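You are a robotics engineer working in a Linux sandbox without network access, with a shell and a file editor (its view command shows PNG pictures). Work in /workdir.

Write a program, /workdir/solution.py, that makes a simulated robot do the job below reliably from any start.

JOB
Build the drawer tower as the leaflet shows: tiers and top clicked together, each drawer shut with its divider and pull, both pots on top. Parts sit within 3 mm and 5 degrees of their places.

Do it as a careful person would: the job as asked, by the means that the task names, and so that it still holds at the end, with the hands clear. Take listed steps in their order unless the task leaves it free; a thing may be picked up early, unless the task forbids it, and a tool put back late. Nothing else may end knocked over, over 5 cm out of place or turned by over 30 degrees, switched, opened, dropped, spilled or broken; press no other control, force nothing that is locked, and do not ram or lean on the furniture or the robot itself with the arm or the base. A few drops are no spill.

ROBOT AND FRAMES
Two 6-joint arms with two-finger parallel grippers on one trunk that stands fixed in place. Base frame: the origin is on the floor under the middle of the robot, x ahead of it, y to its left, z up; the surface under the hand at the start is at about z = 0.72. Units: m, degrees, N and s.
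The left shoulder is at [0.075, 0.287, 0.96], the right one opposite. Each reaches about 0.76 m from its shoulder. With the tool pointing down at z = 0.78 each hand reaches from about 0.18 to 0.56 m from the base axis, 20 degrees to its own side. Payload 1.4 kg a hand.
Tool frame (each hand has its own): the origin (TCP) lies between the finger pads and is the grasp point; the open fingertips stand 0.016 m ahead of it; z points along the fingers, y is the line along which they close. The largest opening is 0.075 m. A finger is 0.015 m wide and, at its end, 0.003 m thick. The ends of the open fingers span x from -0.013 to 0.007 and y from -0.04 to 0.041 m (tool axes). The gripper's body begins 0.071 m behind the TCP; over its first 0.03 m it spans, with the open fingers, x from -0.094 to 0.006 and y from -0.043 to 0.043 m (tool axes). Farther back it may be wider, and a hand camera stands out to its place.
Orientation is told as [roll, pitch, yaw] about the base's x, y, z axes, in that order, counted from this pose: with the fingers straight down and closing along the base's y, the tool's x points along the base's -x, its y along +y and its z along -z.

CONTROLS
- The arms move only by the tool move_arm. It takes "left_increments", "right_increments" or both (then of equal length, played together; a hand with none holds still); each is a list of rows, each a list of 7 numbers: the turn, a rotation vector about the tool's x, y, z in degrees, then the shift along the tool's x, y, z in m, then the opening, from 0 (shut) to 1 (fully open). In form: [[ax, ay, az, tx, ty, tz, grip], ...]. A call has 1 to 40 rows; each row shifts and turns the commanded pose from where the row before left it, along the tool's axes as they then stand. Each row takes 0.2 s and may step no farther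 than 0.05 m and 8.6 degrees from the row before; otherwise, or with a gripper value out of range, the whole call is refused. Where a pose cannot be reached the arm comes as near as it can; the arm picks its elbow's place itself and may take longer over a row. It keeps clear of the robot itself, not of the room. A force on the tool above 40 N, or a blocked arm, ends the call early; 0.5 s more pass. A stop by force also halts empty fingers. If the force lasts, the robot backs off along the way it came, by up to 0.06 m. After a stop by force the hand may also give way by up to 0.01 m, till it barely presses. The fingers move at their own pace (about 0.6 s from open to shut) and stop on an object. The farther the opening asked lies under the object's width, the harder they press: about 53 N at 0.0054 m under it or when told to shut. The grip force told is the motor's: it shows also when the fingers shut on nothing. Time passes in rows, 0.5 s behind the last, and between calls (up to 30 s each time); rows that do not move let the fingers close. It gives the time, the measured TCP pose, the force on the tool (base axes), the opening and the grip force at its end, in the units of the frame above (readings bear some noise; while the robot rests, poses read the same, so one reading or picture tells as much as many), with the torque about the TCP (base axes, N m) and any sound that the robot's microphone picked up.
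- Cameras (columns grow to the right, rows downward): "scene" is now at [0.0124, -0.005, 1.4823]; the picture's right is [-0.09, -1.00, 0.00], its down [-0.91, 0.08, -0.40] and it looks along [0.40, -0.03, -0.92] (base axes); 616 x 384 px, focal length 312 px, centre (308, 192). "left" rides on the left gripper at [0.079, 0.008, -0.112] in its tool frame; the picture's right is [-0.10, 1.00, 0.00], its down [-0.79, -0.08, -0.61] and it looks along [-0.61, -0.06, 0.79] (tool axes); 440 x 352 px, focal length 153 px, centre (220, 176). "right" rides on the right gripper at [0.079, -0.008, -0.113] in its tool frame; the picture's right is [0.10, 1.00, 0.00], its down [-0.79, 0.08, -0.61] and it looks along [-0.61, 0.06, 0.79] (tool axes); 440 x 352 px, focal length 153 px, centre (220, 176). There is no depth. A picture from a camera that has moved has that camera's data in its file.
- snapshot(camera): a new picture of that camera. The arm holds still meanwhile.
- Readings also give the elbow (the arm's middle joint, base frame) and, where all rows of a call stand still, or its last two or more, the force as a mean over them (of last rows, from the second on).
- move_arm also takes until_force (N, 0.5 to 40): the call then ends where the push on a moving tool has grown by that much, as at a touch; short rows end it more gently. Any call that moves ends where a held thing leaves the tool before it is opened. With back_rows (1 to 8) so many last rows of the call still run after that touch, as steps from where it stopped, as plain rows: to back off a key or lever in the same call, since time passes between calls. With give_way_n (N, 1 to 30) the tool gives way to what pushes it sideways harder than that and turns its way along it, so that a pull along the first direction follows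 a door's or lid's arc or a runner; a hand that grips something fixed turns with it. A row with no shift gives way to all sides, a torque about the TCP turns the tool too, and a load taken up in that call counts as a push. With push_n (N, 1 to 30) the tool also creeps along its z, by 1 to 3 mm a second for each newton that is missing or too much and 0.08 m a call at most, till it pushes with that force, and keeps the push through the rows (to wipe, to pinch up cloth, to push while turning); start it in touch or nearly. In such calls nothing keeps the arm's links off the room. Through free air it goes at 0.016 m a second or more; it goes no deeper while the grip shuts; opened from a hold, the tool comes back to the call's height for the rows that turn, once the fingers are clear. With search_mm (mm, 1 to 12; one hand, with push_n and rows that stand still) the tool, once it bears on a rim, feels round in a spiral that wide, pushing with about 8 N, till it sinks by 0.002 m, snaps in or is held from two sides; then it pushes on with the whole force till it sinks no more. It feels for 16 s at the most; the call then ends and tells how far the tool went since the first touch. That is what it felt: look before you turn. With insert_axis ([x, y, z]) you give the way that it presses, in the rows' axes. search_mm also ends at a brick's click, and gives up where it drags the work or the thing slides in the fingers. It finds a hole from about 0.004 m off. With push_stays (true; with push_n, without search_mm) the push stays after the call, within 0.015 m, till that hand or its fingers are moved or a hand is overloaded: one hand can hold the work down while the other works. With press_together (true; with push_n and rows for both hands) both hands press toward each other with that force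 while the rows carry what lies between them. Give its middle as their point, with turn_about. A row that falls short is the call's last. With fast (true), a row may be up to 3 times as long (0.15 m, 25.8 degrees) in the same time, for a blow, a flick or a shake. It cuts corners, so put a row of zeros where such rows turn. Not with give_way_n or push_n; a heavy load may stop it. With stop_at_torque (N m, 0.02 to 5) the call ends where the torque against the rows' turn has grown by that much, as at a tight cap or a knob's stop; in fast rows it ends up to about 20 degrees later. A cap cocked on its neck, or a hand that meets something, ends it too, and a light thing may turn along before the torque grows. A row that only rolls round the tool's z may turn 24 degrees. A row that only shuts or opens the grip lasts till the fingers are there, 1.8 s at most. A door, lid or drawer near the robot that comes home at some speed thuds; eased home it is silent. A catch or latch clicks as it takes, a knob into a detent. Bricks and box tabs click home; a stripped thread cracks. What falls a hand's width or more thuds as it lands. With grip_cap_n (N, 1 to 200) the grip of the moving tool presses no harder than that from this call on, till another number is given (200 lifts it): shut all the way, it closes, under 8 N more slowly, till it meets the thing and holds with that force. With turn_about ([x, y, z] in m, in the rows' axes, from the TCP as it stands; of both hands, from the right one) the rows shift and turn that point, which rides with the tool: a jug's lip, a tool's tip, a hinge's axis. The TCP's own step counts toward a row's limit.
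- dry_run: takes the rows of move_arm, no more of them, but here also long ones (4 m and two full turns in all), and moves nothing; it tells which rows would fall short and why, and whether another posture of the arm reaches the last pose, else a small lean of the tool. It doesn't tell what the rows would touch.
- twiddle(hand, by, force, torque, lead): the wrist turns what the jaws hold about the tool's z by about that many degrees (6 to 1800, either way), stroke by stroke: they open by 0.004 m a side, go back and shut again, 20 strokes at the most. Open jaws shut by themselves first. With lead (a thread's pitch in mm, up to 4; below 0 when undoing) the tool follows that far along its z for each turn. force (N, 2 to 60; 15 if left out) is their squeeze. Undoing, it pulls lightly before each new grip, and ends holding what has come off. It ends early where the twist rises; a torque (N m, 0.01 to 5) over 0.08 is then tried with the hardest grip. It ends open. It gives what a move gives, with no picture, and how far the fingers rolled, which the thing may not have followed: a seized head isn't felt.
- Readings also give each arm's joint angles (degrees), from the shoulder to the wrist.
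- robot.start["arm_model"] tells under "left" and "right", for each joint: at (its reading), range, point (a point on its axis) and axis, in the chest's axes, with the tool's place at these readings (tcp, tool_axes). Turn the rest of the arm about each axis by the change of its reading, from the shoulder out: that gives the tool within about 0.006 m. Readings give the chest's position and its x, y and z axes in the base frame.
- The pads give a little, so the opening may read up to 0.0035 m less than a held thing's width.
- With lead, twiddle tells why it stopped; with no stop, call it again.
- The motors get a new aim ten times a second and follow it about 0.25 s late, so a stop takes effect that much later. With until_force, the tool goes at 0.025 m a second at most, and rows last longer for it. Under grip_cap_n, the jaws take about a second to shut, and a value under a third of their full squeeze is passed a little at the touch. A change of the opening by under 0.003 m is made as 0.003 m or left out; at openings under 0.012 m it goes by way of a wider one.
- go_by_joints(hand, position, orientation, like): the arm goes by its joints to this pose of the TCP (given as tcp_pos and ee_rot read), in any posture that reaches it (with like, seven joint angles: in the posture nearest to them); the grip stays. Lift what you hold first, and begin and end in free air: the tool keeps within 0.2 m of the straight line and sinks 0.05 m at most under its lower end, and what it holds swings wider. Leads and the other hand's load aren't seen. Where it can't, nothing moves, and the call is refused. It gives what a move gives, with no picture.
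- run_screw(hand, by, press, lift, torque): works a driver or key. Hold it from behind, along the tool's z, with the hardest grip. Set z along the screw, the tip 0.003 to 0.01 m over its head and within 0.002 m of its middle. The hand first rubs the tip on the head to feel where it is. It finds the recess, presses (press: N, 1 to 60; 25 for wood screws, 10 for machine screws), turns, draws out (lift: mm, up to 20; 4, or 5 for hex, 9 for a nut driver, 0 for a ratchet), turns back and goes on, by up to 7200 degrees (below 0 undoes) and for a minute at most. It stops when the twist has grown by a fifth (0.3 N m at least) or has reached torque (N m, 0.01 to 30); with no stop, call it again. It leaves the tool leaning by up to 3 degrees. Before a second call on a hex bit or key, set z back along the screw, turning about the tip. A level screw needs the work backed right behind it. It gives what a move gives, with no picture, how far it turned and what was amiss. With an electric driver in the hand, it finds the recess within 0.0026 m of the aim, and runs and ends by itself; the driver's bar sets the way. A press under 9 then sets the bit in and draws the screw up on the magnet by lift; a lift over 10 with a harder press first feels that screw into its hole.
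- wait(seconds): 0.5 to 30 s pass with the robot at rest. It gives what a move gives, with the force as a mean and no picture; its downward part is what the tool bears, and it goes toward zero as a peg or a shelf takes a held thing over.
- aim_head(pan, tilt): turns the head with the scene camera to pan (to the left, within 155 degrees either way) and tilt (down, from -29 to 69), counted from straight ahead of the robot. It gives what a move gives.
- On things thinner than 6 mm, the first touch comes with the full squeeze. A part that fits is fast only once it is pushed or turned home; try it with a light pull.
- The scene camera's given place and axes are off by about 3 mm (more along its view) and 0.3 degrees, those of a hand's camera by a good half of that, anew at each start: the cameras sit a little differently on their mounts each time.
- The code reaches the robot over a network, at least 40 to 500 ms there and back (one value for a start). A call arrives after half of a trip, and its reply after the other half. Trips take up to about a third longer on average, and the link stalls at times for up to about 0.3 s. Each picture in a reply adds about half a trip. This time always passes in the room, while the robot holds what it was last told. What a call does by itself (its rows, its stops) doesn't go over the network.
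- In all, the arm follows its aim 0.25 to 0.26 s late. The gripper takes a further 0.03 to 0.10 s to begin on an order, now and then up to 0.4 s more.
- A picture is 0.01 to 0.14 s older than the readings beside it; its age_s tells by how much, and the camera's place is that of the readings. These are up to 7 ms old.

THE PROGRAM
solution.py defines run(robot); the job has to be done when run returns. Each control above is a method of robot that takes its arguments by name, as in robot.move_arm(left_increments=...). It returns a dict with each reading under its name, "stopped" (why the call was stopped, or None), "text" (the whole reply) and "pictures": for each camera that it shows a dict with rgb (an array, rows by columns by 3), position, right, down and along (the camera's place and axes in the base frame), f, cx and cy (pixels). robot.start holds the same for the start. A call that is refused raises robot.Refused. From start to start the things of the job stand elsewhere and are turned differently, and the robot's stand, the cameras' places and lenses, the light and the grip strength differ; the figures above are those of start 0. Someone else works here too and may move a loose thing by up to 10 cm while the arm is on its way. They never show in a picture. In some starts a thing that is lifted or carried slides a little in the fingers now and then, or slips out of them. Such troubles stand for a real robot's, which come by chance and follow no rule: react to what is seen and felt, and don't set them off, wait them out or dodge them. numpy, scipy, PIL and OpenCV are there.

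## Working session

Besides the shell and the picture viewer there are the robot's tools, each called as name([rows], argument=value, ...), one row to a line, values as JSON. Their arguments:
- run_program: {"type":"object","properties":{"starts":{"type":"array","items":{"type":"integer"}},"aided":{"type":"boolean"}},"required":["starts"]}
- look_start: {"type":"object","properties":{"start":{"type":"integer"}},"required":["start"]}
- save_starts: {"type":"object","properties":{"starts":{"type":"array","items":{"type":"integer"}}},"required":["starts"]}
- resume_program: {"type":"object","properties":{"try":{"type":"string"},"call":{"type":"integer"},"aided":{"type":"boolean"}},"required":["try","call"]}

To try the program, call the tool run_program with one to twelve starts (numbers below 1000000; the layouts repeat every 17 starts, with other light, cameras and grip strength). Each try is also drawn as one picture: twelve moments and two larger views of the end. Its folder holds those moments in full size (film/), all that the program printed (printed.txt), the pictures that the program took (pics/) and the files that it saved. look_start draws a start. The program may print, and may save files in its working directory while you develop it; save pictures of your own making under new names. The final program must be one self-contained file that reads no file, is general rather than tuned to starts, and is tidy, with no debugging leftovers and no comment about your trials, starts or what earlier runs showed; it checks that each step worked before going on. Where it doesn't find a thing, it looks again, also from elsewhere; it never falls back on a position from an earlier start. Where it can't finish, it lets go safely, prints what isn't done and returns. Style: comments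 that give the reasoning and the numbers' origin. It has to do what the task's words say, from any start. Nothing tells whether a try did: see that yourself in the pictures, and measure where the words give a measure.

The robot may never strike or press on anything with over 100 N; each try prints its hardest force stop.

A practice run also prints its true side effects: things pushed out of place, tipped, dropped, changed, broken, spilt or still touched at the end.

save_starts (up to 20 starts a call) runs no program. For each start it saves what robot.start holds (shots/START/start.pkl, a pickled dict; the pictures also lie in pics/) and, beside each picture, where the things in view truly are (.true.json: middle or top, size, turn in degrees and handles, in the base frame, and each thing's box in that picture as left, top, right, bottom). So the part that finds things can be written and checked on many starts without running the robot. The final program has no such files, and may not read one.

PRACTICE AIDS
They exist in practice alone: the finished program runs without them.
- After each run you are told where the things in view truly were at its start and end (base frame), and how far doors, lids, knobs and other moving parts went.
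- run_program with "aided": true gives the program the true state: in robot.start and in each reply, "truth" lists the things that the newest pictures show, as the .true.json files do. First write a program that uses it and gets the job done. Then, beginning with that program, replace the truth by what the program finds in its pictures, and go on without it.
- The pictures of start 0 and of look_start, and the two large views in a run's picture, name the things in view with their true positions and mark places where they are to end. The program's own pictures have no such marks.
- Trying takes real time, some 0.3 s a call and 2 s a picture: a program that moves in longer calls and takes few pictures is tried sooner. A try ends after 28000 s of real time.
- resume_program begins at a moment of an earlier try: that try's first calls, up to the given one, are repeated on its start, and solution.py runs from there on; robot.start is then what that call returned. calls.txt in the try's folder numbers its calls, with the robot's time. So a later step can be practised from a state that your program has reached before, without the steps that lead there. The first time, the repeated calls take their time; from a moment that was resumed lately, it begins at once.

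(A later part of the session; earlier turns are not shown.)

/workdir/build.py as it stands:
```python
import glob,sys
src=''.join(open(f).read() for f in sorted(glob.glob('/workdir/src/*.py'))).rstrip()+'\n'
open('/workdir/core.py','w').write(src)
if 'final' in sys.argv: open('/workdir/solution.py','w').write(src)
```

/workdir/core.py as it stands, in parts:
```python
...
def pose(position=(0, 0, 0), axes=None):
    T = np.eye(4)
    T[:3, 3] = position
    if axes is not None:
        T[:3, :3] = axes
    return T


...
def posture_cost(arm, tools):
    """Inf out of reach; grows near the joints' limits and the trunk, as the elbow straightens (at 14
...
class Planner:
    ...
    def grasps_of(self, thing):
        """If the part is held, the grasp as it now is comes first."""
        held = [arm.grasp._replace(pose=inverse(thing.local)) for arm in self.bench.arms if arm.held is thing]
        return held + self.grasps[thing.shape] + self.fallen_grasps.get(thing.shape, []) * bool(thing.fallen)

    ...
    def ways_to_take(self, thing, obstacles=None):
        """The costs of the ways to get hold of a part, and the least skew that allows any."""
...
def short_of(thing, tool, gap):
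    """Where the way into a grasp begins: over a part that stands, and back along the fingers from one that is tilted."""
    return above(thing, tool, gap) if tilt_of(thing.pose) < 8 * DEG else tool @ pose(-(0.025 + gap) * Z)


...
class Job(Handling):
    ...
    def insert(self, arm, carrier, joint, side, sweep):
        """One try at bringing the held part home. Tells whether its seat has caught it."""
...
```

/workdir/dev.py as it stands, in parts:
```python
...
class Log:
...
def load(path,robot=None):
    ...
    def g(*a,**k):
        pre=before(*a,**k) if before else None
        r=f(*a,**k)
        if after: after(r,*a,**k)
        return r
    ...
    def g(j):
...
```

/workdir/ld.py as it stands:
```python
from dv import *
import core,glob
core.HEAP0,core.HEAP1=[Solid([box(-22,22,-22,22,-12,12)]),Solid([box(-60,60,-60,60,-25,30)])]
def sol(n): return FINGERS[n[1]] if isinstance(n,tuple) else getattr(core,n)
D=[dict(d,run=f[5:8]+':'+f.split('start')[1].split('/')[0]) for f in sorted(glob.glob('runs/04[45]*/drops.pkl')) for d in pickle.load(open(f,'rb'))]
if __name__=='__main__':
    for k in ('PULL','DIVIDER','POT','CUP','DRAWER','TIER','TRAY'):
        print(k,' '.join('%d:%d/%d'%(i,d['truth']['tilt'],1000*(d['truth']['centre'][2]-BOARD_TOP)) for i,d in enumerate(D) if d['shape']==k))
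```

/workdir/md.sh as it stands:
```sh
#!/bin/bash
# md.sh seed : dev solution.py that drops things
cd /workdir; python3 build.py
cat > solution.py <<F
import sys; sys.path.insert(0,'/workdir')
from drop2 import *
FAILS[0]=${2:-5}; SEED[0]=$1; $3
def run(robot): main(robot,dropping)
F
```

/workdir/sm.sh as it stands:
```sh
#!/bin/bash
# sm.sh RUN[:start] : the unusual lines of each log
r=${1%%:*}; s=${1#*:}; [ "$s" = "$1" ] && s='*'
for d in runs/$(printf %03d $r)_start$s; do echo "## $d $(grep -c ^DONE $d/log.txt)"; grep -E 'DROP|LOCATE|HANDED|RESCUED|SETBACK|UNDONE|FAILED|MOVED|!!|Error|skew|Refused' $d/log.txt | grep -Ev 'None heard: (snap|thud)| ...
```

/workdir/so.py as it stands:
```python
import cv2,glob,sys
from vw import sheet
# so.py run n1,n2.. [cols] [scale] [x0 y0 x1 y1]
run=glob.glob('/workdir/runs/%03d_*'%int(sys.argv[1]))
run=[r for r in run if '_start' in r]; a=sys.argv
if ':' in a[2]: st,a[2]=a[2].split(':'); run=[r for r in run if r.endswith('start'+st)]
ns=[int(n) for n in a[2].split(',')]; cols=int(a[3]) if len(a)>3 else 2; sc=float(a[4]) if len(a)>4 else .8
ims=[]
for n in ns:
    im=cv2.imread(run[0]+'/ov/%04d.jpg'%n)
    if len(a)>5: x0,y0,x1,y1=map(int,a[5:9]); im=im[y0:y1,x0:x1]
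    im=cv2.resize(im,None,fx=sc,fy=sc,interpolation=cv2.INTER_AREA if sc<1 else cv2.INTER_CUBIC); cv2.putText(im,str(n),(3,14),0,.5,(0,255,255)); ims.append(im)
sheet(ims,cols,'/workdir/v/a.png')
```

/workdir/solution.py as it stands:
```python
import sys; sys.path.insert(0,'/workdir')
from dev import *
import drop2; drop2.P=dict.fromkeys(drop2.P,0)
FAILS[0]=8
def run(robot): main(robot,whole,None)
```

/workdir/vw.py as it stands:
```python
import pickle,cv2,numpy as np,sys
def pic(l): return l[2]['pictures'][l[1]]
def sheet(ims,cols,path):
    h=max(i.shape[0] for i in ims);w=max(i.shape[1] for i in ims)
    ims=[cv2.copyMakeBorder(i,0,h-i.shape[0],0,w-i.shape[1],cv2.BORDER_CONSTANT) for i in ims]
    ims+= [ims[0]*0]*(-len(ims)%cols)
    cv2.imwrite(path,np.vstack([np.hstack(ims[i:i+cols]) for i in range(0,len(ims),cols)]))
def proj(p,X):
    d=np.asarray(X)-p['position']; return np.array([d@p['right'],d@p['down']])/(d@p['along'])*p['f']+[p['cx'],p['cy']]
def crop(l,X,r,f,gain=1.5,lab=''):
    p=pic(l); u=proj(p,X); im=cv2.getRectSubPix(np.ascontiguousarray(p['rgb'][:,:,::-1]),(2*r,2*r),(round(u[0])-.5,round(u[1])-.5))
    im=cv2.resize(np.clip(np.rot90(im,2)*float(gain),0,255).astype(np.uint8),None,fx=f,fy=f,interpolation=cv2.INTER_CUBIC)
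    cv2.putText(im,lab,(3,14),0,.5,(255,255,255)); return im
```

```bash
cd /workdir && ./md.sh 11 6 && (nohup python3 t24.py 'range(17)' '[0,1]' > t24.out 2>&1 &) ; cat solution.py; cat drop.py
```

```text
import sys; sys.path.insert(0,'/workdir')
from drop2 import *
FAILS[0]=6; SEED[0]=11; 
def run(robot): main(robot,dropping)
"""dev: let go of parts in mid-carry"""
from dev import *
DROP={}; RNG=np.random.default_rng(0)
_follow=Arm.follow
def follow(s,path,pace=.04,free=True,extra=None,**o):
    if s.held is not None and DROP.get('now') and pace==.04 and free:
        aims,_=s.aims_for(path,pace,np.zeros((len(path),6)))
        if len(aims)>7:
            k=int(RNG.integers(2,min(len(aims),38))); rows=s.increments(aims[:k+2]); DROP['now']=False
            for r in rows[k:]: r[6]=min(1,(s.grasp.width+.007)/FULL_OPENING)
            s.note(s.robot.move_arm(**{s.side+'_increments':rows})); s.aim=aims[:k+2][-1]
            print('DROP',s.held.name,'row',k,'of',len(aims),'at',s.held.pose[:3,3],'n=%d'%s.robot.n)
            s.grip(s.grasp.width+.007); s.grip(0.); return False
    return _follow(s,path,pace,free,extra,**o)
Arm.follow=follow
def keep(view):
    view.frame=SimpleNamespace(pose=view.frame.pose); return view
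def stats(j,seed):
    global RNG
    RNG=np.random.default_rng(seed); b=j.bench; core.PATIENCE=3
    n=int(RNG.integers(2,7))
    while sum(t.built for t in b.things)<n:
        try: j.advance()
        except j.mishaps: j.recover()
    todo=[t for t in b.things if not t.built]; todo=[todo[i] for i in RNG.permutation(len(todo))]; todo.sort(key=lambda t:t.shape.radius>.06); out=[]; gone=[]
    for t in todo:
        try:
            m=j.fetch(t,[]); DROP['now']=True
            top=max(x.pose[2,3] for x in b.tower())
            j.travel_to(m.arm,pose((*j.site[:2,3],top+.08),j.site[:3,:3])@inverse(t.local) if RNG.random()<.6 else lifted(m.goal,.03)@inverse(t.local))
        except j.mishaps as e: print(e)
        DROP['now']=False
        try:
            for a in b.arms:
                if a.held: j.clear_away(a.held)
            if t.found: j.recover(); continue
            j.recover(); v=b.overview(); tr=b.robot.truth
            c=[x for x in tr if KIND.get(x['name']) is t.shape and all(np.linalg.norm(carry(o.pose,o.shape.middle)-x['centre'])>.012 for o in b.things if o.found and o.shape is t.shape) and all(np.linalg.norm(np.array(g)-x['centre'])>.004 for g in gone)]
            print('LIES',t.name,[(x['centre'],x['tilt']) for x in c],'seeds',np.array(b.seeds(v,t,.12))[:3])
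            if not c: continue
            x=c[0]; gone.append(x['centre']); views=[keep(v)]
            for a in j.views_of(np.array(x['centre'])+RNG.normal(0,.008,3),3,.17+1.5*t.shape.radius):
                v=b.close_view(a); b.observe(v); views.append(keep(v))
            nmz={id(v):k for k,v in vars(core).items() if isinstance(v,Solid)}
            for v in views: v.hands=[(('F',1 if s is FINGERS[1] else -1) if s in FINGERS.values() else nmz[id(s)],T) for s,T in v.hands]
            out.append(dict(name=t.name,shape=nmz[id(t.shape)],colour=t.colour,truth=x,views=[dict(rgb=v.rgb.astype(np.uint8),f=v.f,centre=v.centre,pose=v.frame.pose,hands=v.hands,light=v.light) for v in views],
                 solids=[(nmz[id(s)],T,c) for s,T,c in b.obstacles([t])],board=b.board))
            pickle.dump(out,open('drops.pkl','wb'))
            b.fixed.append((HEAP[int(t.shape.radius>.06)],pose(x['centre']),t.colour))
        except j.mishaps as e: print(e)
core.HEAP0,core.HEAP1=HEAP=[Solid([box(-22,22,-22,22,-12,12)]),Solid([box(-60,60,-60,60,-25,30)])]
NAMES.update({id(core.HEAP0):'HEAP0',id(core.HEAP1):'HEAP1'})
_sc=View.sort_colours
def sc(s,c,l): s.light=c,l; _sc(s,c,l)
View.sort_colours=sc
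```

run_program(starts=[9,10,11,12,13], aided=true)

```text
start 9: the program ran to its end; ended at 1036 s after 483 calls; force stops 0; side effects: none; picture: runs/054_start9/film.png
truly, at the start (base frame, m): drawer tier middle [0.596, 0.001, 0.751], turned -107.0 degrees; drawer pull middle [0.32, -0.155, 0.736], turned -6.0 degrees; small drawer middle [0.375, 0.2, 0.743], turned -94.0 degrees; drawer divider middle [0.585, -0.28, 0.741], turned -90.0 degrees; drawer pull middle [0.298, -0.25, 0.736], turned 124.0 degrees; small drawer middle [0.403, -0.066, 0.743], turned -89.0 degrees; drawer divider middle [0.533, -0.28, 0.741], turned -90.0 degrees; drawer divider middle [0.481, -0.28, 0.741], turned -90.0 degrees; drawer pull middle [0.345, -0.283, 0.736], turned 105.0 degrees; small drawer middle [0.405, 0.395, 0.743], turned -138.0 degrees; pen cup middle [0.434, -0.178, 0.756], turned -3.0 degrees; clip pot middle [0.456, 0.073, 0.743], turned -111.0 degrees; drawer tier middle [0.569, 0.362, 0.751], turned -88.0 degrees; drawer tier middle [0.52, 0.186, 0.751], turned 82.0 degrees; top tray middle [0.545, -0.14, 0.736], turned -94.0 degrees; work board middle [0.46, 0.02, 0.727], turned -90.0 degrees
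truly, at the end (base frame, m): drawer tier middle [0.363, -0.022, 0.751], turned -46.0 degrees; drawer pull middle [0.315, -0.068, 0.757], turned -46.0 degrees; small drawer middle [0.361, -0.023, 0.75], turned -46.0 degrees; drawer divider middle [0.585, -0.28, 0.741], turned -90.0 degrees; small drawer middle [0.362, -0.023, 0.795], turned -46.0 degrees; drawer divider middle [0.533, -0.28, 0.741], turned -90.0 degrees; drawer pull middle [0.326, -0.239, 0.736], turned 159.0 degrees; small drawer middle [0.405, 0.395, 0.743], turned -138.0 degrees; pen cup middle [0.434, -0.178, 0.756], turned -3.0 degrees; clip pot middle [0.456, 0.073, 0.743], turned -111.0 degrees; drawer tier middle [0.363, -0.022, 0.795], turned -46.0 degrees; drawer tier middle [0.52, 0.186, 0.751], turned 82.0 degrees; top tray middle [0.545, -0.14, 0.736], turned -94.0 degrees

start 10: the program ran to its end; ended at 791 s after 378 calls; force stops 0; side effects: none; picture: runs/054_start10/film.png
truly, at the start (base frame, m): drawer tier middle [0.482, 0.001, 0.751], turned -90.0 degrees; drawer pull middle [0.34, -0.219, 0.736], turned -117.0 degrees; small drawer middle [0.307, 0.148, 0.743], turned 4.0 degrees; drawer divider middle [0.537, -0.299, 0.741], turned -90.0 degrees; drawer pull middle [0.372, -0.168, 0.736], turned 23.0 degrees; small drawer middle [0.337, -0.056, 0.743], turned -89.0 degrees; drawer divider middle [0.485, -0.299, 0.741], turned -90.0 degrees; drawer divider middle [0.433, -0.299, 0.741], turned -90.0 degrees; drawer pull middle [0.274, -0.347, 0.736], turned -132.0 degrees; small drawer middle [0.318, 0.376, 0.743], turned 78.0 degrees; pen cup middle [0.276, -0.199, 0.756], turned -115.0 degrees; clip pot middle [0.322, 0.028, 0.743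], turned -86.0 degrees; drawer tier middle [0.561, 0.362, 0.751], turned 161.0 degrees; drawer tier middle [0.498, 0.156, 0.751], turned -86.0 degrees; top tray middle [0.507, -0.18, 0.736], turned -94.0 degrees; work board middle [0.412, 0.001, 0.727], turned -90.0 degrees
truly, at the end (base frame, m): drawer tier middle [0.34, -0.016, 0.751], turned -45.0 degrees; drawer pull middle [0.293, -0.063, 0.802], turned -45.0 degrees; small drawer middle [0.339, -0.017, 0.75], turned -45.0 degrees; drawer divider middle [0.537, -0.299, 0.741], turned -90.0 degrees; drawer pull middle [0.292, -0.063, 0.757], turned -45.0 degrees; small drawer middle [0.339, -0.017, 0.795], turned -45.0 degrees; drawer divider middle [0.347, -0.007, 0.796], turned -45.0 degrees; drawer pull middle [0.274, -0.347, 0.736], turned -132.0 degrees; small drawer middle [0.318, 0.376, 0.743], turned 78.0 degrees; pen cup middle [0.276, -0.199, 0.756], turned -115.0 degrees; clip pot middle [0.388, 0.252, 0.743], turned 45.0 degrees; drawer tier middle [0.34, -0.016, 0.795], turned -45.0 degrees; drawer tier middle [0.47, 0.036, 0.788], turned -44.0 degrees; top tray middle [0.507, -0.18, 0.736], turned -94.0 degrees

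start 11: the program ran to its end; ended at 1239 s after 678 calls; force stops 0; side effects: none; picture: runs/054_start11/film.png
truly, at the start (base frame, m): drawer tier middle [0.518, 0.03, 0.751], turned -91.0 degrees; drawer pull middle [0.329, -0.319, 0.736], turned -27.0 degrees; small drawer middle [0.367, 0.232, 0.743], turned -172.0 degrees; drawer divider middle [0.57, -0.27, 0.741], turned -91.0 degrees; drawer pull middle [0.424, -0.258, 0.736], turned -111.0 degrees; small drawer middle [0.343, -0.023, 0.743], turned -87.0 degrees; drawer divider middle [0.518, -0.27, 0.741], turned -91.0 degrees; drawer divider middle [0.466, -0.269, 0.741], turned -91.0 degrees; drawer pull middle [0.29, -0.206, 0.736], turned -8.0 degrees; small drawer middle [0.377, 0.382, 0.743], turned -24.0 degrees; pen cup middle [0.326, -0.15, 0.756], turned -145.0 degrees; clip pot middle [0.361, 0.13, 0.743], turned 80.0 degrees; drawer tier middle [0.632, 0.357, 0.751], turned -40.0 degrees; drawer tier middle [0.544, 0.176, 0.751], turned -37.0 degrees; top tray middle [0.515, -0.124, 0.736], turned 146.0 degrees; work board middle [0.448, 0.031, 0.727], turned -91.0 degrees
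truly, at the end (base frame, m): drawer tier middle [0.365, -0.019, 0.751], turned -41.0 degrees; drawer pull middle [0.321, -0.069, 0.846], turned -41.0 degrees; small drawer middle [0.364, -0.02, 0.75], turned -41.0 degrees; drawer pull middle [0.322, -0.07, 0.802], turned -41.0 degrees; small drawer middle [0.364, -0.02, 0.795], turned -41.0 degrees; drawer pull middle [0.322, -0.069, 0.757], turned -41.0 degrees; small drawer middle [0.364, -0.02, 0.839], turned -41.0 degrees; pen cup middle [0.368, 0.015, 0.898], turned -128.0 degrees; clip pot middle [0.363, -0.053, 0.885], turned 139.0 degrees; drawer tier middle [0.365, -0.019, 0.795], turned -41.0 degrees; drawer tier middle [0.365, -0.019, 0.839], turned -41.0 degrees; top tray middle [0.365, -0.019, 0.869], turned -41.0 degrees

start 12: the program ran to its end; ended at 803 s after 409 calls; force stops 0; side effects: none; picture: runs/054_start12/film.png
truly, at the start (base frame, m): drawer tier middle [0.455, 0.008, 0.751], turned 73.0 degrees; drawer pull middle [0.267, -0.221, 0.736], turned 92.0 degrees; small drawer middle [0.335, 0.225, 0.743], turned 40.0 degrees; drawer divider middle [0.54, -0.273, 0.741], turned -89.0 degrees; drawer pull middle [0.339, -0.327, 0.736], turned 151.0 degrees; small drawer middle [0.305, -0.033, 0.743], turned -85.0 degrees; drawer divider middle [0.488, -0.274, 0.741], turned -89.0 degrees; drawer divider middle [0.436, -0.275, 0.741], turned -89.0 degrees; drawer pull middle [0.305, -0.142, 0.736], turned 39.0 degrees; small drawer middle [0.307, 0.379, 0.743], turned 166.0 degrees; pen cup middle [0.38, -0.137, 0.756], turned -139.0 degrees; clip pot middle [0.316, 0.096, 0.743], turned -124.0 degrees; drawer tier middle [0.526, 0.328, 0.751], turned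 163.0 degrees; drawer tier middle [0.491, 0.181, 0.751], turned -85.0 degrees; top tray middle [0.514, -0.16, 0.736], turned 94.0 degrees; work board middle [0.409, 0.024, 0.727], turned -89.0 degrees
truly, at the end (base frame, m): drawer tier middle [0.346, -0.024, 0.751], turned -45.0 degrees; drawer pull middle [0.299, -0.072, 0.757], turned -45.0 degrees; small drawer middle [0.345, -0.026, 0.795], turned -45.0 degrees; drawer divider middle [0.54, -0.273, 0.741], turned -89.0 degrees; drawer pull middle [0.112, -0.156, 0.056], turned -6.0 degrees; small drawer middle [0.345, -0.026, 0.75], turned -45.0 degrees; drawer pull middle [0.299, -0.072, 0.802], turned -45.0 degrees; small drawer middle [0.344, -0.026, 0.839], turned -45.0 degrees; pen cup middle [0.38, -0.137, 0.756], turned -139.0 degrees; clip pot middle [0.316, 0.096, 0.743], turned -124.0 degrees; drawer tier middle [0.346, -0.024, 0.795], turned -45.0 degrees; drawer tier middle [0.346, -0.024, 0.839], turned -45.0 degrees; top tray middle [0.514, -0.16, 0.736], turned 94.0 degrees

start 13: the program ran to its end; ended at 917 s after 562 calls; force stops 0; side effects: none; picture: runs/054_start13/film.png
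truly, at the start (base frame, m): drawer tier middle [0.469, -0.072, 0.751], turned -90.0 degrees; drawer pull middle [0.274, -0.203, 0.736], turned 42.0 degrees; small drawer middle [0.305, 0.135, 0.743], turned 60.0 degrees; drawer divider middle [0.524, -0.372, 0.741], turned -90.0 degrees; drawer pull middle [0.253, -0.277, 0.736], turned -69.0 degrees; small drawer middle [0.313, -0.121, 0.743], turned 92.0 degrees; drawer divider middle [0.472, -0.372, 0.741], turned -90.0 degrees; drawer divider middle [0.42, -0.371, 0.741], turned -90.0 degrees; drawer pull middle [0.361, -0.332, 0.736], turned 134.0 degrees; small drawer middle [0.31, 0.288, 0.743], turned 125.0 degrees; pen cup middle [0.346, -0.22, 0.756], turned 127.0 degrees; clip pot middle [0.301, -0.033, 0.743], turned -98.0 degrees; drawer tier middle [0.463, 0.342, 0.751], turned 176.0 degrees; drawer tier middle [0.514, 0.076, 0.751], turned 48.0 degrees; top tray middle [0.54, -0.226, 0.736], turned -94.0 degrees; work board middle [0.399, -0.071, 0.727], turned -90.0 degrees
truly, at the end (base frame, m): drawer tier middle [0.349, -0.017, 0.751], turned -45.0 degrees; drawer pull middle [0.301, -0.064, 0.757], turned -45.0 degrees; small drawer middle [0.348, -0.018, 0.75], turned -45.0 degrees; drawer pull middle [0.301, -0.064, 0.802], turned -45.0 degrees; small drawer middle [0.348, -0.018, 0.839], turned -45.0 degrees; drawer pull middle [0.301, -0.064, 0.846], turned -45.0 degrees; small drawer middle [0.348, -0.018, 0.795], turned -45.0 degrees; pen cup middle [0.355, 0.018, 0.898], turned 121.0 degrees; clip pot middle [0.344, -0.051, 0.885], turned -45.0 degrees; drawer tier middle [0.349, -0.017, 0.795], turned -45.0 degrees; drawer tier middle [0.349, -0.017, 0.839], turned -45.0 degrees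; top tray middle [0.349, -0.017, 0.869], turned -45.0 degrees
```

```bash
cd /workdir && ./sm.sh 54 130 2 26; cut -c1-150 t24.out | grep -v ' ok '; wc -l t24.out
```

```text
## runs/054_start10 0
DROP divider row 3 of 34 at [ 0.427 -0.271 0.809] n=130
 LOCATE n=143 divider views 4 found True fallen True tilt 59 true tilt 118 z 9 err [ 3. -1. -0.]
SETBACK n=155 the fingers missed the divider [rescue, fetch, take, grasp]
 LOCATE n=166 divider views 4 found True fallen False tilt 0 true tilt 180 z 15 err [ 5. -1. 0.]
 insert divider 1 FAILED [-0.5 -0.1 28.1 0.1 2.1 0.2] true [-1.4 -0.7 28.5 0. ] tilt 178
DROP divider row 12 of 34 at [ 0.425 -0.195 0.84 ] n=301
 LOCATE n=314 divider views 4 found True fallen True tilt 88 true tilt 90 z 1 err [ 4. -2. 2.]
 HANDED n=334
 RESCUED divider
DROP teal tier row 11 of 14 at [ 0.393 -0.047 0.868] n=355
 LOCATE n=368 teal views 4 found True fallen True tilt 90 true tilt 90 z 62 err [ 3. -1. -0.]
SETBACK n=368 out of reach [rescue, fetch, take, travel_to, angles_for]
SETBACK n=372 out of reach [rescue, fetch, take, travel_to, angles_for]
 ...
UNDONE
## runs/054_start11 1
DROP drawer row 8 of 13 at [0.438 0.061 0.817] n=87
 LOCATE n=100 drawer views 4 found True fallen True tilt 2 true tilt 3 z 22 err [ 4. -3. 0.]
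 RESCUED drawer
DROP divider row 32 of 34 at [ 0.375 -0.015 0.794] n=170
 LOCATE n=183 divider views 4 found True fallen True tilt 68 true tilt 110 z 27 err [ 3. -3. -2.]
 HANDED n=199
 RESCUED divider
DROP drawer row 27 of 28 at [0.427 0.016 0.844] n=249
 LOCATE n=262 drawer views 4 found True fallen True tilt 65 true tilt 66 z 61 err [ 4. -4. 1.]
!! [273 t=497 move_arm] stopped in row 5 (left hand): the held thing left the tool; the commanded pose is now the measured one sto
 LOCATE n=285 drawer views 4 found True fallen False tilt 0 true tilt 0 z 17 err [ 3. -3. 0.]
DROP divider row 14 of 34 at [ 0.434 -0.164 0.838] n=333
 LOCATE n=346 divider views 4 found True fallen False tilt 0 true tilt 0 z 15 err [ 2. -3. 0.]
DROP divider row 12 of 34 at [ 0.478 -0.149 0.874] n=449
 LOCATE n=462 divider views 4 found True fallen True tilt 82 true tilt 81 z 21 err [ 3. -4. 0.]
!! [469 t=842 move_arm] stopped in row 1 (right hand): the held thing left the tool; the commanded pose is now the measured one st
SETBACK n=470 the fingers missed the divider [rescue, fetch, take, grasp]
 LOCATE n=481 divider views 4 found True fallen True tilt 89 true tilt 90 z 17 err [ 2. -4. 1.]
 HANDED n=499
 RESCUED divider
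DROP clip pot row 2 of 11 at [0.37 0.144 0.867] n=554
 LOCATE n=567 clip_pot views 4 found True fallen False tilt 0 true tilt 0 z 17 err [ 3. -2. 0.]
DROP pen cup row 3 of 15 at [ 0.323 -0.164 0.897] n=595
 LOCATE n=608 pen_cup views 4 found True fallen True tilt 90 true tilt 90 z 22 err [ 3. -3. 1.]
!! [613 t=1113 move_arm] None the right forearm leant on something, up to 9 N
!! [614 t=1114 move_arm] None the right forearm leant on something, up to 12 N
## runs/054_start12 0
 insert pink 1 FAILED [ 3.4 0.6 6.3 0.2 -0.7 -0.4] true [ 3.5 0.6 7. -1. ] tilt 1
DROP pull row 10 of 16 at [ 0.317 -0.14 0.869] n=220
 LOCATE n=233 pull views 4 found True fallen False tilt 0 true tilt 0 z 10 err [-6. 4. -0.]
DROP teal tier row 10 of 15 at [ 0.418 -0.016 0.869] n=284
 LOCATE n=297 teal views 4 found True fallen True tilt 56 true tilt 57 z 66 err [-4. 4. -1.]
 RESCUED teal
DROP pull row 27 of 29 at [ 0.291 -0.066 0.882] n=386
 LOCATE n=399 pull views 4 found True fallen True tilt 87 true tilt 3 z 76 err [-11. 3. 4.]
SETBACK n=399 there is no way to grasp the pull [rescue, fetch]
SETBACK n=403 there is no way to grasp the pull [rescue, fetch]
 ...
UNDONE
## runs/054_start13 1
DROP drawer row 2 of 16 at [0.333 0.268 0.843] n=200
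 LOCATE n=213 drawer views 4 found True fallen False tilt 0 true tilt 0 z 17 err [-6. 1. 0.]
DROP divider row 15 of 34 at [ 0.418 -0.212 0.839] n=265
 LOCATE n=278 divider views 4 found True fallen True tilt 88 true tilt 90 z 1 err [-2. 0. -1.]
 LOCATE n=302 divider views 4 found True fallen True tilt 84 true tilt 90 z 1 err [-3. -0. -0.]
SETBACK n=302 the divider does not stand yet [rescue, put_down]
 HANDED n=325
 RESCUED divider
DROP divider row 11 of 14 at [ 0.373 -0.028 0.882] n=426
 LOCATE n=439 divider views 4 found True fallen True tilt 88 true tilt 90 z 1 err [-4. 1. -0.]
 HANDED n=468
 RESCUED divider
## runs/054_start9 0
DROP drawer row 7 of 15 at [ 0.459 -0.213 0.854] n=163
 LOCATE n=176 drawer views 4 found True fallen True tilt 5 true tilt 5 z 24 err [-3. 0. 2.]
!! [185 t=310 move_arm] stopped in row 1 (right hand): the held thing left the tool; the commanded pose is now the measured one st
 LOCATE n=196 drawer views 4 found True fallen True tilt 4 true tilt 5 z 23 err [-3. 1. 2.]
 RESCUED drawer
DROP pull row 11 of 30 at [ 0.287 -0.208 0.844] n=238
 LOCATE n=251 pull views 4 found True fallen True tilt 73 true tilt 0 z 10 err [-5. 0. 6.]
SETBACK n=259 the fingers missed the pull [rescue, fetch, take, grasp]
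 LOCATE n=270 pull views 4 found False fallen False tilt 74 true tilt 0 z 10 err [-17. -5. -0.]
 LOCATE n=276 pull views 4 found False fallen False tilt 74 true tilt 0 z 10 err [-1. 15. -0.]
 LOCATE n=284 pull views 4 found False fallen False tilt 74 true tilt 0 z 10 err [-1. -9. -0.]
 LOCATE n=292 pull views 4 found False fallen False tilt 74 true tilt 3 z 31 err [-15. 4. -21.]
 LOCATE n=306 pull views 4 found False fallen False tilt 74 true tilt 0 z 10 err [-1. 11. -0.]
 LOCATE n=312 pull views 4 found False fallen False tilt 74 true tilt 0 z 10 err [-21. -9. -0.]
 LOCATE n=320 pull views 4 found False fallen False tilt 74 true tilt 0 z 10 err [ 3. -13. -0.]
 LOCATE n=326 pull views 4 found False fallen False tilt 74 true tilt 0 z 10 err [-25. -1. -0.]
DROP pull row 30 of 31 at [ 0.314 -0.074 0.836] n=340
 LOCATE n=353 pull views 4 found True fallen True tilt 86 true tilt 98 z 10 err [-1. 0. -1.]
 LOCATE n=359 pull views 4 found True fallen True tilt 59 true tilt 98 z 10 err [ 1. 1. -8.]
 LOCATE n=399 pull views 4 found True fallen False tilt 0 true tilt 180 z 10 err [-3. 1. -0.]
 RESCUED pull
SETBACK n=409 the pull is not in its place [rescue, fetch, take, inspect]
 LOCATE n=420 pull views 4 found False fallen False tilt 59 true tilt 180 z 10 err [-2. 15. -0.]
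 LOCATE n=426 pull views 4 found True fallen True tilt 56 true tilt 180 z 10 err [-6. 2. 6.]
SETBACK n=431 the pull is not in its place [rescue, fetch, clear_away, fetch, take, inspect]
 LOCATE n=442 pull views 4 found True fallen False tilt 0 true tilt 180 z 10 err [ 0. 2. -0.]
34 t24.out
```

```bash
cd /workdir && sed -n '/n=238/,/n=340/p' runs/054_start9/log.txt | cut -c1-170 | head -60; python3 so.py 54 9:247,249,251,255,268,270 3 0.5
```

```text
DROP pull row 11 of 30 at [ 0.287 -0.208  0.844] n=238
SETBACK n=240 the pull has slipped out ['advance', 'build_in', 'look_from_aside', 'travel_to', 'travel', 'go', 'check_grip']
== checkpoint b240 call 240 t=391 real 484
Setback: the pull has slipped out
 survey n=245 0 wanted; not met: []
  look 247 0.1s top_tray:76/0.95/0.80
  look 249 0.2s 
  look 251 0.1s top_tray:62/0.95/0.88
 LOCATE n=251 pull views 4 found True fallen True tilt 73 true tilt 0 z 10 err [-5.  0.  6.]
== checkpoint r251 call 251 t=408 real 511
  look 253 0.3s drawer:48/1.00/0.83 pink_tier:154/0.95/0.91 purple_tier:103/0.74/0.67 pull:87/0.71/0.72
SETBACK n=259 the fingers missed the pull ['advance', 'rescue', 'fetch', 'take', 'grasp']
== checkpoint b259 call 259 t=424 real 527
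Setback: the fingers missed the pull
 survey n=264 0 wanted; not met: []
  look 266 0.1s top_tray:1/1.00/1.00
  look 268 0.1s top_tray:133/0.77/0.82
  look 270 0.0s 
 LOCATE n=270 pull views 4 found False fallen False tilt 74 true tilt 0 z 10 err [-17.  -5.  -0.]
  look 272 0.1s purple_tier:13/0.92/0.80
  look 274 0.2s purple_tier:42/0.83/0.68
  look 276 0.1s top_tray:65/0.97/0.88
 LOCATE n=276 pull views 4 found False fallen False tilt 74 true tilt 0 z 10 err [-1. 15. -0.]
  look 278 0.0s 
 survey n=278 1 wanted; not met: ['pull']
  look 280 0.1s pink_tier:2/1.00/1.00 purple_tier:12/0.75/0.75
  look 282 0.0s 
  look 284 0.0s 
 LOCATE n=284 pull views 4 found False fallen False tilt 74 true tilt 0 z 10 err [-1. -9. -0.]
  look 286 0.1s drawer:106/1.00/0.88 pink_tier:113/1.00/0.93 top_tray:82/0.85/0.82
 survey n=286 1 wanted; not met: ['pull']
  look 288 0.1s drawer:80/1.00/0.89 pink_tier:183/0.97/0.95 purple_tier:80/0.95/0.91 top_tray:57/1.00/0.85
  look 290 0.1s drawer:67/1.00/0.85 pink_tier:119/0.91/0.78 purple_tier:35/0.91/0.88
  look 292 0.2s drawer:109/0.99/0.88 pink_tier:148/0.98/0.87 purple_tier:35/0.91/0.91 top_tray:78/0.87/0.84
 LOCATE n=292 pull views 4 found False fallen False tilt 74 true tilt 3 z 31 err [-15.   4. -21.]
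  look 294 0.1s drawer:27/1.00/0.96 pink_tier:134/0.96/0.89 purple_tier:50/1.00/1.00 teal_tier:188/0.95/0.95
 survey n=294 1 wanted; not met: ['pull']
  look 297 0.1s drawer:85/0.99/0.96 teal_tier:195/0.96/0.95
 survey n=297 1 wanted; not met: ['pull']
  look 300 0.1s top_tray:109/1.00/0.91
 survey n=300 1 wanted; not met: ['pull']
  look 302 0.1s top_tray:25/1.00/0.81
  look 304 0.1s top_tray:131/0.76/0.79
  look 306 0.0s 
 LOCATE n=306 pull views 4 found False fallen False tilt 74 true tilt 0 z 10 err [-1. 11. -0.]
  look 308 0.2s 
  look 310 0.0s 
  look 312 0.0s 
 LOCATE n=312 pull views 4 found False fallen False tilt 74 true tilt 0 z 10 err [-21.  -9.  -0.]
  look 314 0.2s drawer:62/0.89/0.86 top_tray:102/0.99/0.84 pink_tier:170/0.92/0.89 purple_tier:95/0.96/0.89
 survey n=314 1 wanted; not met: ['pull']
  look 316 0.1s pink_tier:12/1.00/1.00 purple_tier:15/0.80/0.63
  look 318 0.0s 
  look 320 0.0s 
 LOCATE n=320 pull views 4 found False fallen False tilt 74 true tilt 0 z 10 err [  3. -13.  -0.]
  look 322 0.1s top_tray:12/0.83/0.81
  look 324 0.2s 
  look 326 0.0s 
 LOCATE n=326 pull views 4 found False fallen False tilt 74 true tilt 0 z 10 err [-25.  -1.  -0.]
  look 328 0.1s drawer:45/1.00/0.79 pink_tier:151/0.85/0.81 teal_tier:152/0.98/0.99 purple_tier:60/0.97/0.97[ WARN:0@0.017] global loadsave.cpp:275 findDecoder imread_('/workdir/runs/054_start9/ov/0255.jpg'): can't open/read file: check file path/integrity
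Traceback (most recent call last):
  File "/workdir/so.py", line 12, in <module>
    im=cv2.resize(im,None,fx=sc,fy=sc,interpolation=cv2.INTER_AREA if sc<1 else cv2.INTER_CUBIC); cv2.putText(im,str(n),(3,14),0,.5,(0,255,255)); ims.append(im)
cv2.error: OpenCV(4.12.0) /io/opencv/modules/imgproc/src/resize.cpp:4208: error: (-215:Assertion failed) !ssize.empty() in function 'resize'
```

View /workdir/v/a.png

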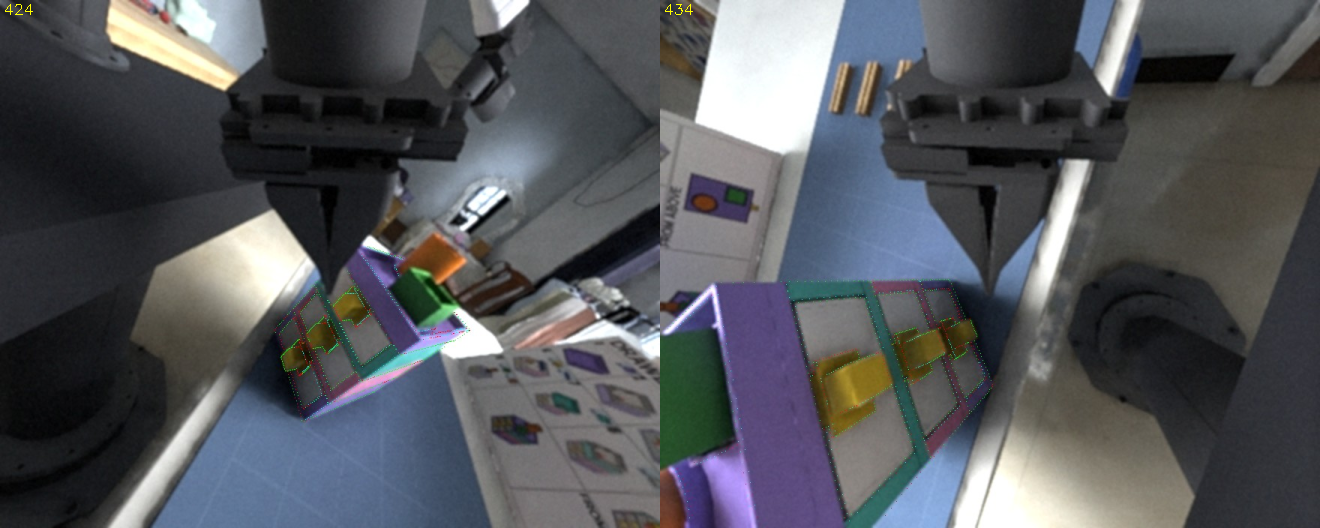

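```bash
cd /workdir && python3 so.py 54 9:247,249,251,253,268,270 3 0.5; cat t29.py | head -40
```

```text
from ld import *
from t28 import B,views_of
from multiprocessing import Pool
import sys
def one(i):
    d=D[i]; b=B(d); vs=views_of(d); bel=Belief(); t=Thing(bel,d['name'],sol(d['shape']),d['colour']); bel.set(bel.values); t0=time.time()
    c=np.array(d['truth']['centre']); spot=c-unit(vs[0].eye-c)*min(.06,c[2]-BOARD_TOP-t.shape.middle[2]*.9)+np.random.default_rng(i).normal(0,.15*t.shape.radius,3)*(1,1,0)
    mid=spot+np.linspace(0,.07,1500)[:,None]*unit(vs[0].eye-spot)
    b.locate(t,[(v,v.frame.pose) for v in vs],spot); T=t.pose
    e=(carry(T,t.shape.middle)-c)/MM; tt=d['truth']['tilt']
    if t.shape in (DIVIDER,PULL): tt=min(tt,180-tt)
    dt=tilt_of(T)/DEG-tt
    bad=not t.found or np.abs(e).max()>8 or abs(dt)>6
    return i,T if t.found else None,'%s%2d %-7s tilt %3d found %d err %s %d  %.0fs'%('!' if bad else ' ',i,d['shape'],tt,t.found,e.round().astype(int),dt,time.time()-t0)
if __name__=='__main__':
    out={}
    for i,T,r in Pool(2).imap(one,eval(sys.argv[1])):
        out[i]=T
        if r[0]=='!' or 'all' in sys.argv: print(r,flush=True)
    pickle.dump(out,open('t29.pkl','wb'))
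```

View /workdir/v/a.png

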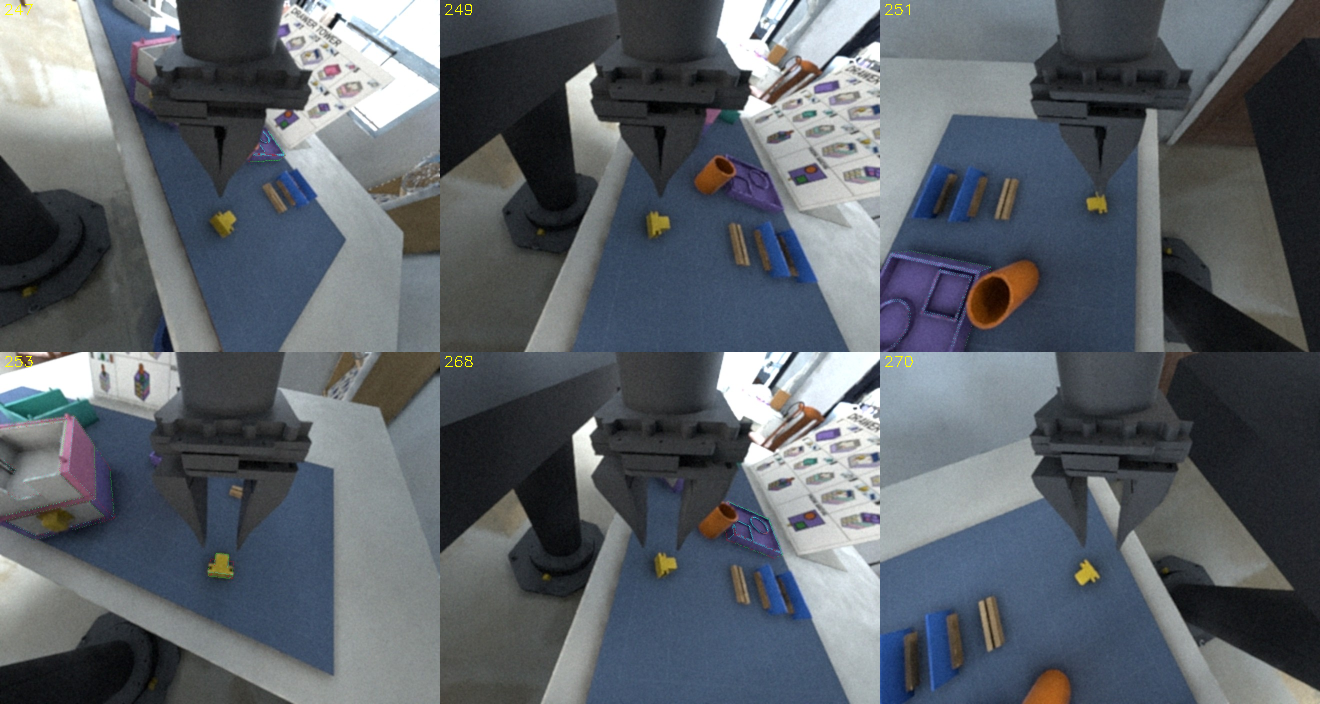

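```bash
cd /workdir && cat > /tmp/q.py <<'E'
import sys; sys.path.insert(0,'/workdir')
from dev import *
j=load('/workdir/runs/054_start10/ck_b368.pkl'); b=j.bench; t=b.tiers[2]; print(t.pose.round(2))
ways,skew=j.planner.ways_to_take(t); g=j.planner.grasps_of(t); print(len(ways),skew)
for (arm,i),c in sorted(ways.items(),key=lambda w:w[1])[:12]:
    tool=t.pose@g[i].pose; print(arm.side,i,round(c,1),tool[:3,3],tool[:3,2].round(2),posture_cost(arm,np.array([tool,short_of(t,tool,.005),short_of(t,tool,.02)])))
c=pickle.load(open('/workdir/runs/054_start11/calls.pkl','rb'))
for n,name,kw,r in c[608:620]:
    print(n,name,{k:(len(v) if isinstance(v,list) else v) for k,v in kw.items()},r.get('right_tcp_pos'),r.get('right_ee_rot'),r.get('right_joint angles'),r.get('right_elbow'))
E
python3 /tmp/q.py; sed -n '/n=595/,/built/p' runs/054_start11/log.txt | cut -c1-150 | tail -22; grep -h -B1 -A2 'left the tool' runs/0{2,3,4[0-6],5[23]}*_start*/log.txt | grep -E 'left the tool|slipped' | cut -c1-150 | head -20
```

```text
[[ 0.72 -0.    0.69  0.46]
 [-0.69 -0.    0.72  0.02]
 [-0.   -1.   -0.    0.79]
 [ 0.    0.    0.    1.  ]]
10 [0.244 0.   ]
left 67 2.2 [0.445 0.075 0.777] [-0.52 -0.54 -0.67] [inf inf inf]
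left 45 2.2 [0.446 0.075 0.794] [-0.52 -0.54 -0.67] [inf inf inf]
left 21 2.2 [0.446 0.075 0.811] [-0.52 -0.54 -0.67] [inf inf inf]
left 15 2.3 [0.446 0.075 0.808] [-0.6  -0.63 -0.5 ] [inf inf inf]
left 39 2.3 [0.446 0.075 0.791] [-0.6  -0.63 -0.5 ] [inf inf inf]
left 69 2.6 [0.445 0.075 0.777] [-0.52 -0.54 -0.67] [inf inf inf]
left 47 2.6 [0.446 0.075 0.794] [-0.52 -0.54 -0.67] [inf inf inf]
left 23 2.6 [0.446 0.075 0.811] [-0.52 -0.54 -0.67] [inf inf inf]
left 41 2.6 [0.446 0.075 0.791] [-0.6  -0.63 -0.5 ] [inf inf inf]
left 17 2.7 [0.446 0.075 0.808] [-0.6  -0.63 -0.5 ] [inf inf inf]
609 move_arm {'right_increments': 12} [0.3214, -0.1667, 0.8274] [-1.1, -49.6, -35.3] [46.4, 12.0, 0.0, 136.0, 24.0, 139.2, 78.6] [0.1119, -0.2461, 1.218]
610 snapshot {'camera': 'right'} None None None None
611 move_arm {'right_increments': 2} [0.3216, -0.1396, 0.7933] [0.1, -49.7, -35.9] [50.2, 22.1, 0.0, 132.8, 20.3, 139.6, 83.9] [0.136, -0.208, 1.205]
612 snapshot {'camera': 'right'} None None None None
613 move_arm {'right_increments': 6} [0.3532, -0.1564, 0.7712] [3.2, -50.5, -38.0] [43.5, 26.1, 0.0, 136.0, 3.0, 138.9, 73.2] [0.1591, -0.2059, 1.1972]
614 move_arm {'right_increments': 2} [0.3543, -0.1569, 0.771] [3.6, -50.4, -38.7] [43.3, 26.2, 0.0, 135.9, 2.9, 138.8, 73.4] [0.1591, -0.2059, 1.1972]
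615 move_arm {'right_increments': 2} [0.3543, -0.1566, 0.7707] [3.4, -50.3, -38.2] [43.2, 26.2, 0.0, 135.9, 2.8, 138.7, 73.0] [0.16, -0.206, 1.1969]
616 move_arm {'right_increments': 2} [0.3547, -0.1565, 0.7705] [3.5, -50.3, -38.6] [43.2, 26.4, 0.0, 135.7, 3.0, 138.7, 73.3] [0.16, -0.206, 1.1969]
617 move_arm {'right_increments': 1, 'grip_cap_n': 200} [0.3557, -0.1561, 0.7702] [4.0, -50.3, -39.1] [43.1, 26.5, 0.0, 135.8, 2.5, 138.7, 73.4] [0.16, -0.2059, 1.1959]
618 move_arm {'right_increments': 3} [0.3431, -0.1739, 0.7812] [-4.8, -49.1, -33.2] [42.2, 23.6, 0.0, 134.9, 12.0, 138.6, 73.3] [0.1529, -0.2151, 1.202]
619 move_arm {'right_increments': 18} [0.4211, -0.2132, 0.8462] [0.5, 41.3, -65.9] [-6.0, 51.1, 0.0, 79.9, 72.4, 54.9, 52.5] [0.2841, -0.3238, 1.1259]
620 snapshot {'camera': 'right'} None None None None
!! [616 t=1116 move_arm] None the right forearm leant on something, up to 17 N
!! [617 t=1118 move_arm] None the right forearm leant on something, up to 17 N
 grasp pen_cup right  [ -0. -11.  52.] x [0.  0.7 0.7] w 39.6 n=617
!! [618 t=1119 move_arm] None the right forearm leant on something, up to 14 N
 put_down pen_cup [ 0.425 -0.199]
  look 622 0.2s pen_cup:68/0.75/0.46
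  look 625 0.2s pen_cup:68/0.78/0.48
  look 628 0.1s 
 survey n=628 1 wanted; not met: ['pen_cup']
  look 630 0.0s 
 survey n=630 1 wanted; not met: ['pen_cup']
  look 632 0.2s 
 RESCUED pen_cup
STEP pen_cup [ 0.421 -0.198] n=633
  look 637 0.1s pen_cup:70/0.96/0.61
 grasp pen_cup right  [-4.  0. 53.] x [-1.   0.  -0.3] w 42.0 n=639
  look 642 0.6s pen_cup:55/0.89/0.68 top_tray:128/0.98/0.92 teal_tier:66/0.98/0.98 pink_tier:64/0.98/0.98 purple_tier:49/1.00/1.00 JUMP purple_tier [ 
  look 645 0.3s pen_cup:55/0.95/0.68 top_tray:103/0.90/0.90 teal_tier:46/0.85/0.85 purple_tier:7/1.00/1.00 LOST:pink_tier
  look 648 0.3s top_tray:125/0.98/0.92 teal_tier:66/1.00/1.00 pink_tier:53/0.98/0.98 purple_tier:49/1.00/1.00 LOST:pen_cup
 insert pen_cup 1 OK [-0.2  0.1  0.8  0.1 -0.3  0.3] true [0.7 0.3 0.5 0. ] tilt 178
  look 651 0.3s top_tray:133/0.95/0.92 teal_tier:52/0.98/0.98 pink_tier:49/1.00/1.00 purple_tier:45/1.00/1.00 pen_cup:69/0.91/0.65
 built pen_cup [ 0.2  0.1  0.1 -0.   0.   0. ] true [-0.  -0.4  0.5  0. ] tilt 180
!! [289 t=509 move_arm] stopped in row 17 (right hand): the held thing left the tool; the commanded pose is now the measured one heard: thud|stopped i
SETBACK n=289 the pull has slipped out ['advance', 'build_in', 'travel_to', 'travel', 'go', 'check_grip']
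!! [64 t=145 move_arm] stopped in row 2 (right hand): the held thing left the tool; the commanded pose is now the measured one stopped in row 2 (right
SETBACK n=64 the top tray has slipped out ['advance', 'set_base', 'clear_away', 'put_down', 'slide', 'check_grip']
!! [110 t=261 move_arm] stopped in row 1 (right hand): the held thing left the tool; the commanded pose is now the measured one stopped in row 1 (righ
!! [385 t=686 move_arm] stopped in row 5 (left hand): the held thing left the tool; the commanded pose is now the measured one stopped in row 5 (left 
SETBACK n=385 the top tray has slipped out ['advance', 'build_in', 'travel_to', 'travel', 'go', 'check_grip']
```

```bash
cd /workdir && grep -l 'leant' runs/*/log.txt runs/*/printed.txt runs/*/calls.txt 2>/dev/null | head; ls runs/054_start11/ov | sed -n '/060[0-9]/p;/06[1-4][0-9]/p' | tr '\n' ' '; python3 so.py 54 11:604,606,608,612,637,651 3 0.9 200 200 680 560; cat ld.py t28.py | head -40
```

```text
runs/054_start11/log.txt
0604.jpg 0606.jpg 0608.jpg 0612.jpg 0622.jpg 0625.jpg 0628.jpg 0630.jpg 0632.jpg 0637.jpg 0642.jpg 0645.jpg 0648.jpg from dv import *
import core,glob
core.HEAP0,core.HEAP1=[Solid([box(-22,22,-22,22,-12,12)]),Solid([box(-60,60,-60,60,-25,30)])]
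def sol(n): return FINGERS[n[1]] if isinstance(n,tuple) else getattr(core,n)
D=[dict(d,run=f[5:8]+':'+f.split('start')[1].split('/')[0]) for f in sorted(glob.glob('runs/04[45]*/drops.pkl')) for d in pickle.load(open(f,'rb'))]
if __name__=='__main__':
    for k in ('PULL','DIVIDER','POT','CUP','DRAWER','TIER','TRAY'):
        print(k,' '.join('%d:%d/%d'%(i,d['truth']['tilt'],1000*(d['truth']['centre'][2]-BOARD_TOP)) for i,d in enumerate(D) if d['shape']==k))
from ld import *
from multiprocessing import Pool
import sys
class B(Bench):
    def __init__(s,d): s.board=d['board']; s.ob=[(sol(n),T,c) for n,T,c in d['solids'] if not n.startswith('HEAP') or np.linalg.norm(T[:3,3]-d['truth']['centre'])>.06]
    things=[]
    def obstacles(s,besides=()): return s.ob
def views_of(d):
    vs=[]
    for w in d['views']:
        v=View(dict(rgb=w['rgb'],f=w['f'],cx=w['centre'][0]+.5,cy=w['centre'][1]+.5),SimpleNamespace(pose=w['pose']),[]); v.hands=[(sol(n),T) for n,T in w['hands']]; v.sort_colours(*w['light']); vs.append(v)
    return vs
def one(i):
    d=D[i]; b=B(d); vs=views_of(d); t=SimpleNamespace(name=d['name'],shape=sol(d['shape']),colour=d['colour']); t0=time.time()
    c=np.array(d['truth']['centre']); spot=c-unit(vs[0].eye-c)*min(.03,c[2]-BOARD_TOP)+np.random.default_rng(i).normal(0,.15*t.shape.radius,3)*(1,1,0)
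    res,scratch,dbl=b.locate(vs,t,spot)
    k=int(np.argmax([r[0] for r in res])); ev,T,sup=res[k]
    rival=max([r[0] for r in res if not alongside(T,nearest_alike(t.shape,r[1],T),8,20)],default=0)
    e=(carry(T,t.shape.middle)-c)/MM; dt=tilt_of(T)/DEG-d['truth']['tilt']
    dbl.put(T,spread(1,1)); sets=fit(vs,[dbl],b.obstacles,1.5)
    pickle.dump([overlay(e.view,[e],3 if t.shape.radius<.05 else 2) for e in sets],open('v/d%d.pkl'%i,'wb'))
    return '%s%2d %-7s tilt %3d rank %2d ev %4d rival %4d sup %.2f err %s %d  %.0fs'%('!' if np.abs(e).max()>8 or min(abs(dt),abs(180-tilt_of(T)/DEG-d['truth']['tilt']) if t.shape in (DIVIDER,PULL) else 99)>6 else ' ',i,d['shape'],d['truth']['tilt'],k,ev,rival,sup,e.round().astype(int),dt,time.time()-t0)
if __name__=='__main__':
    for r in Pool(2).imap(one,eval(sys.argv[1])): print(r,flush=True)
```

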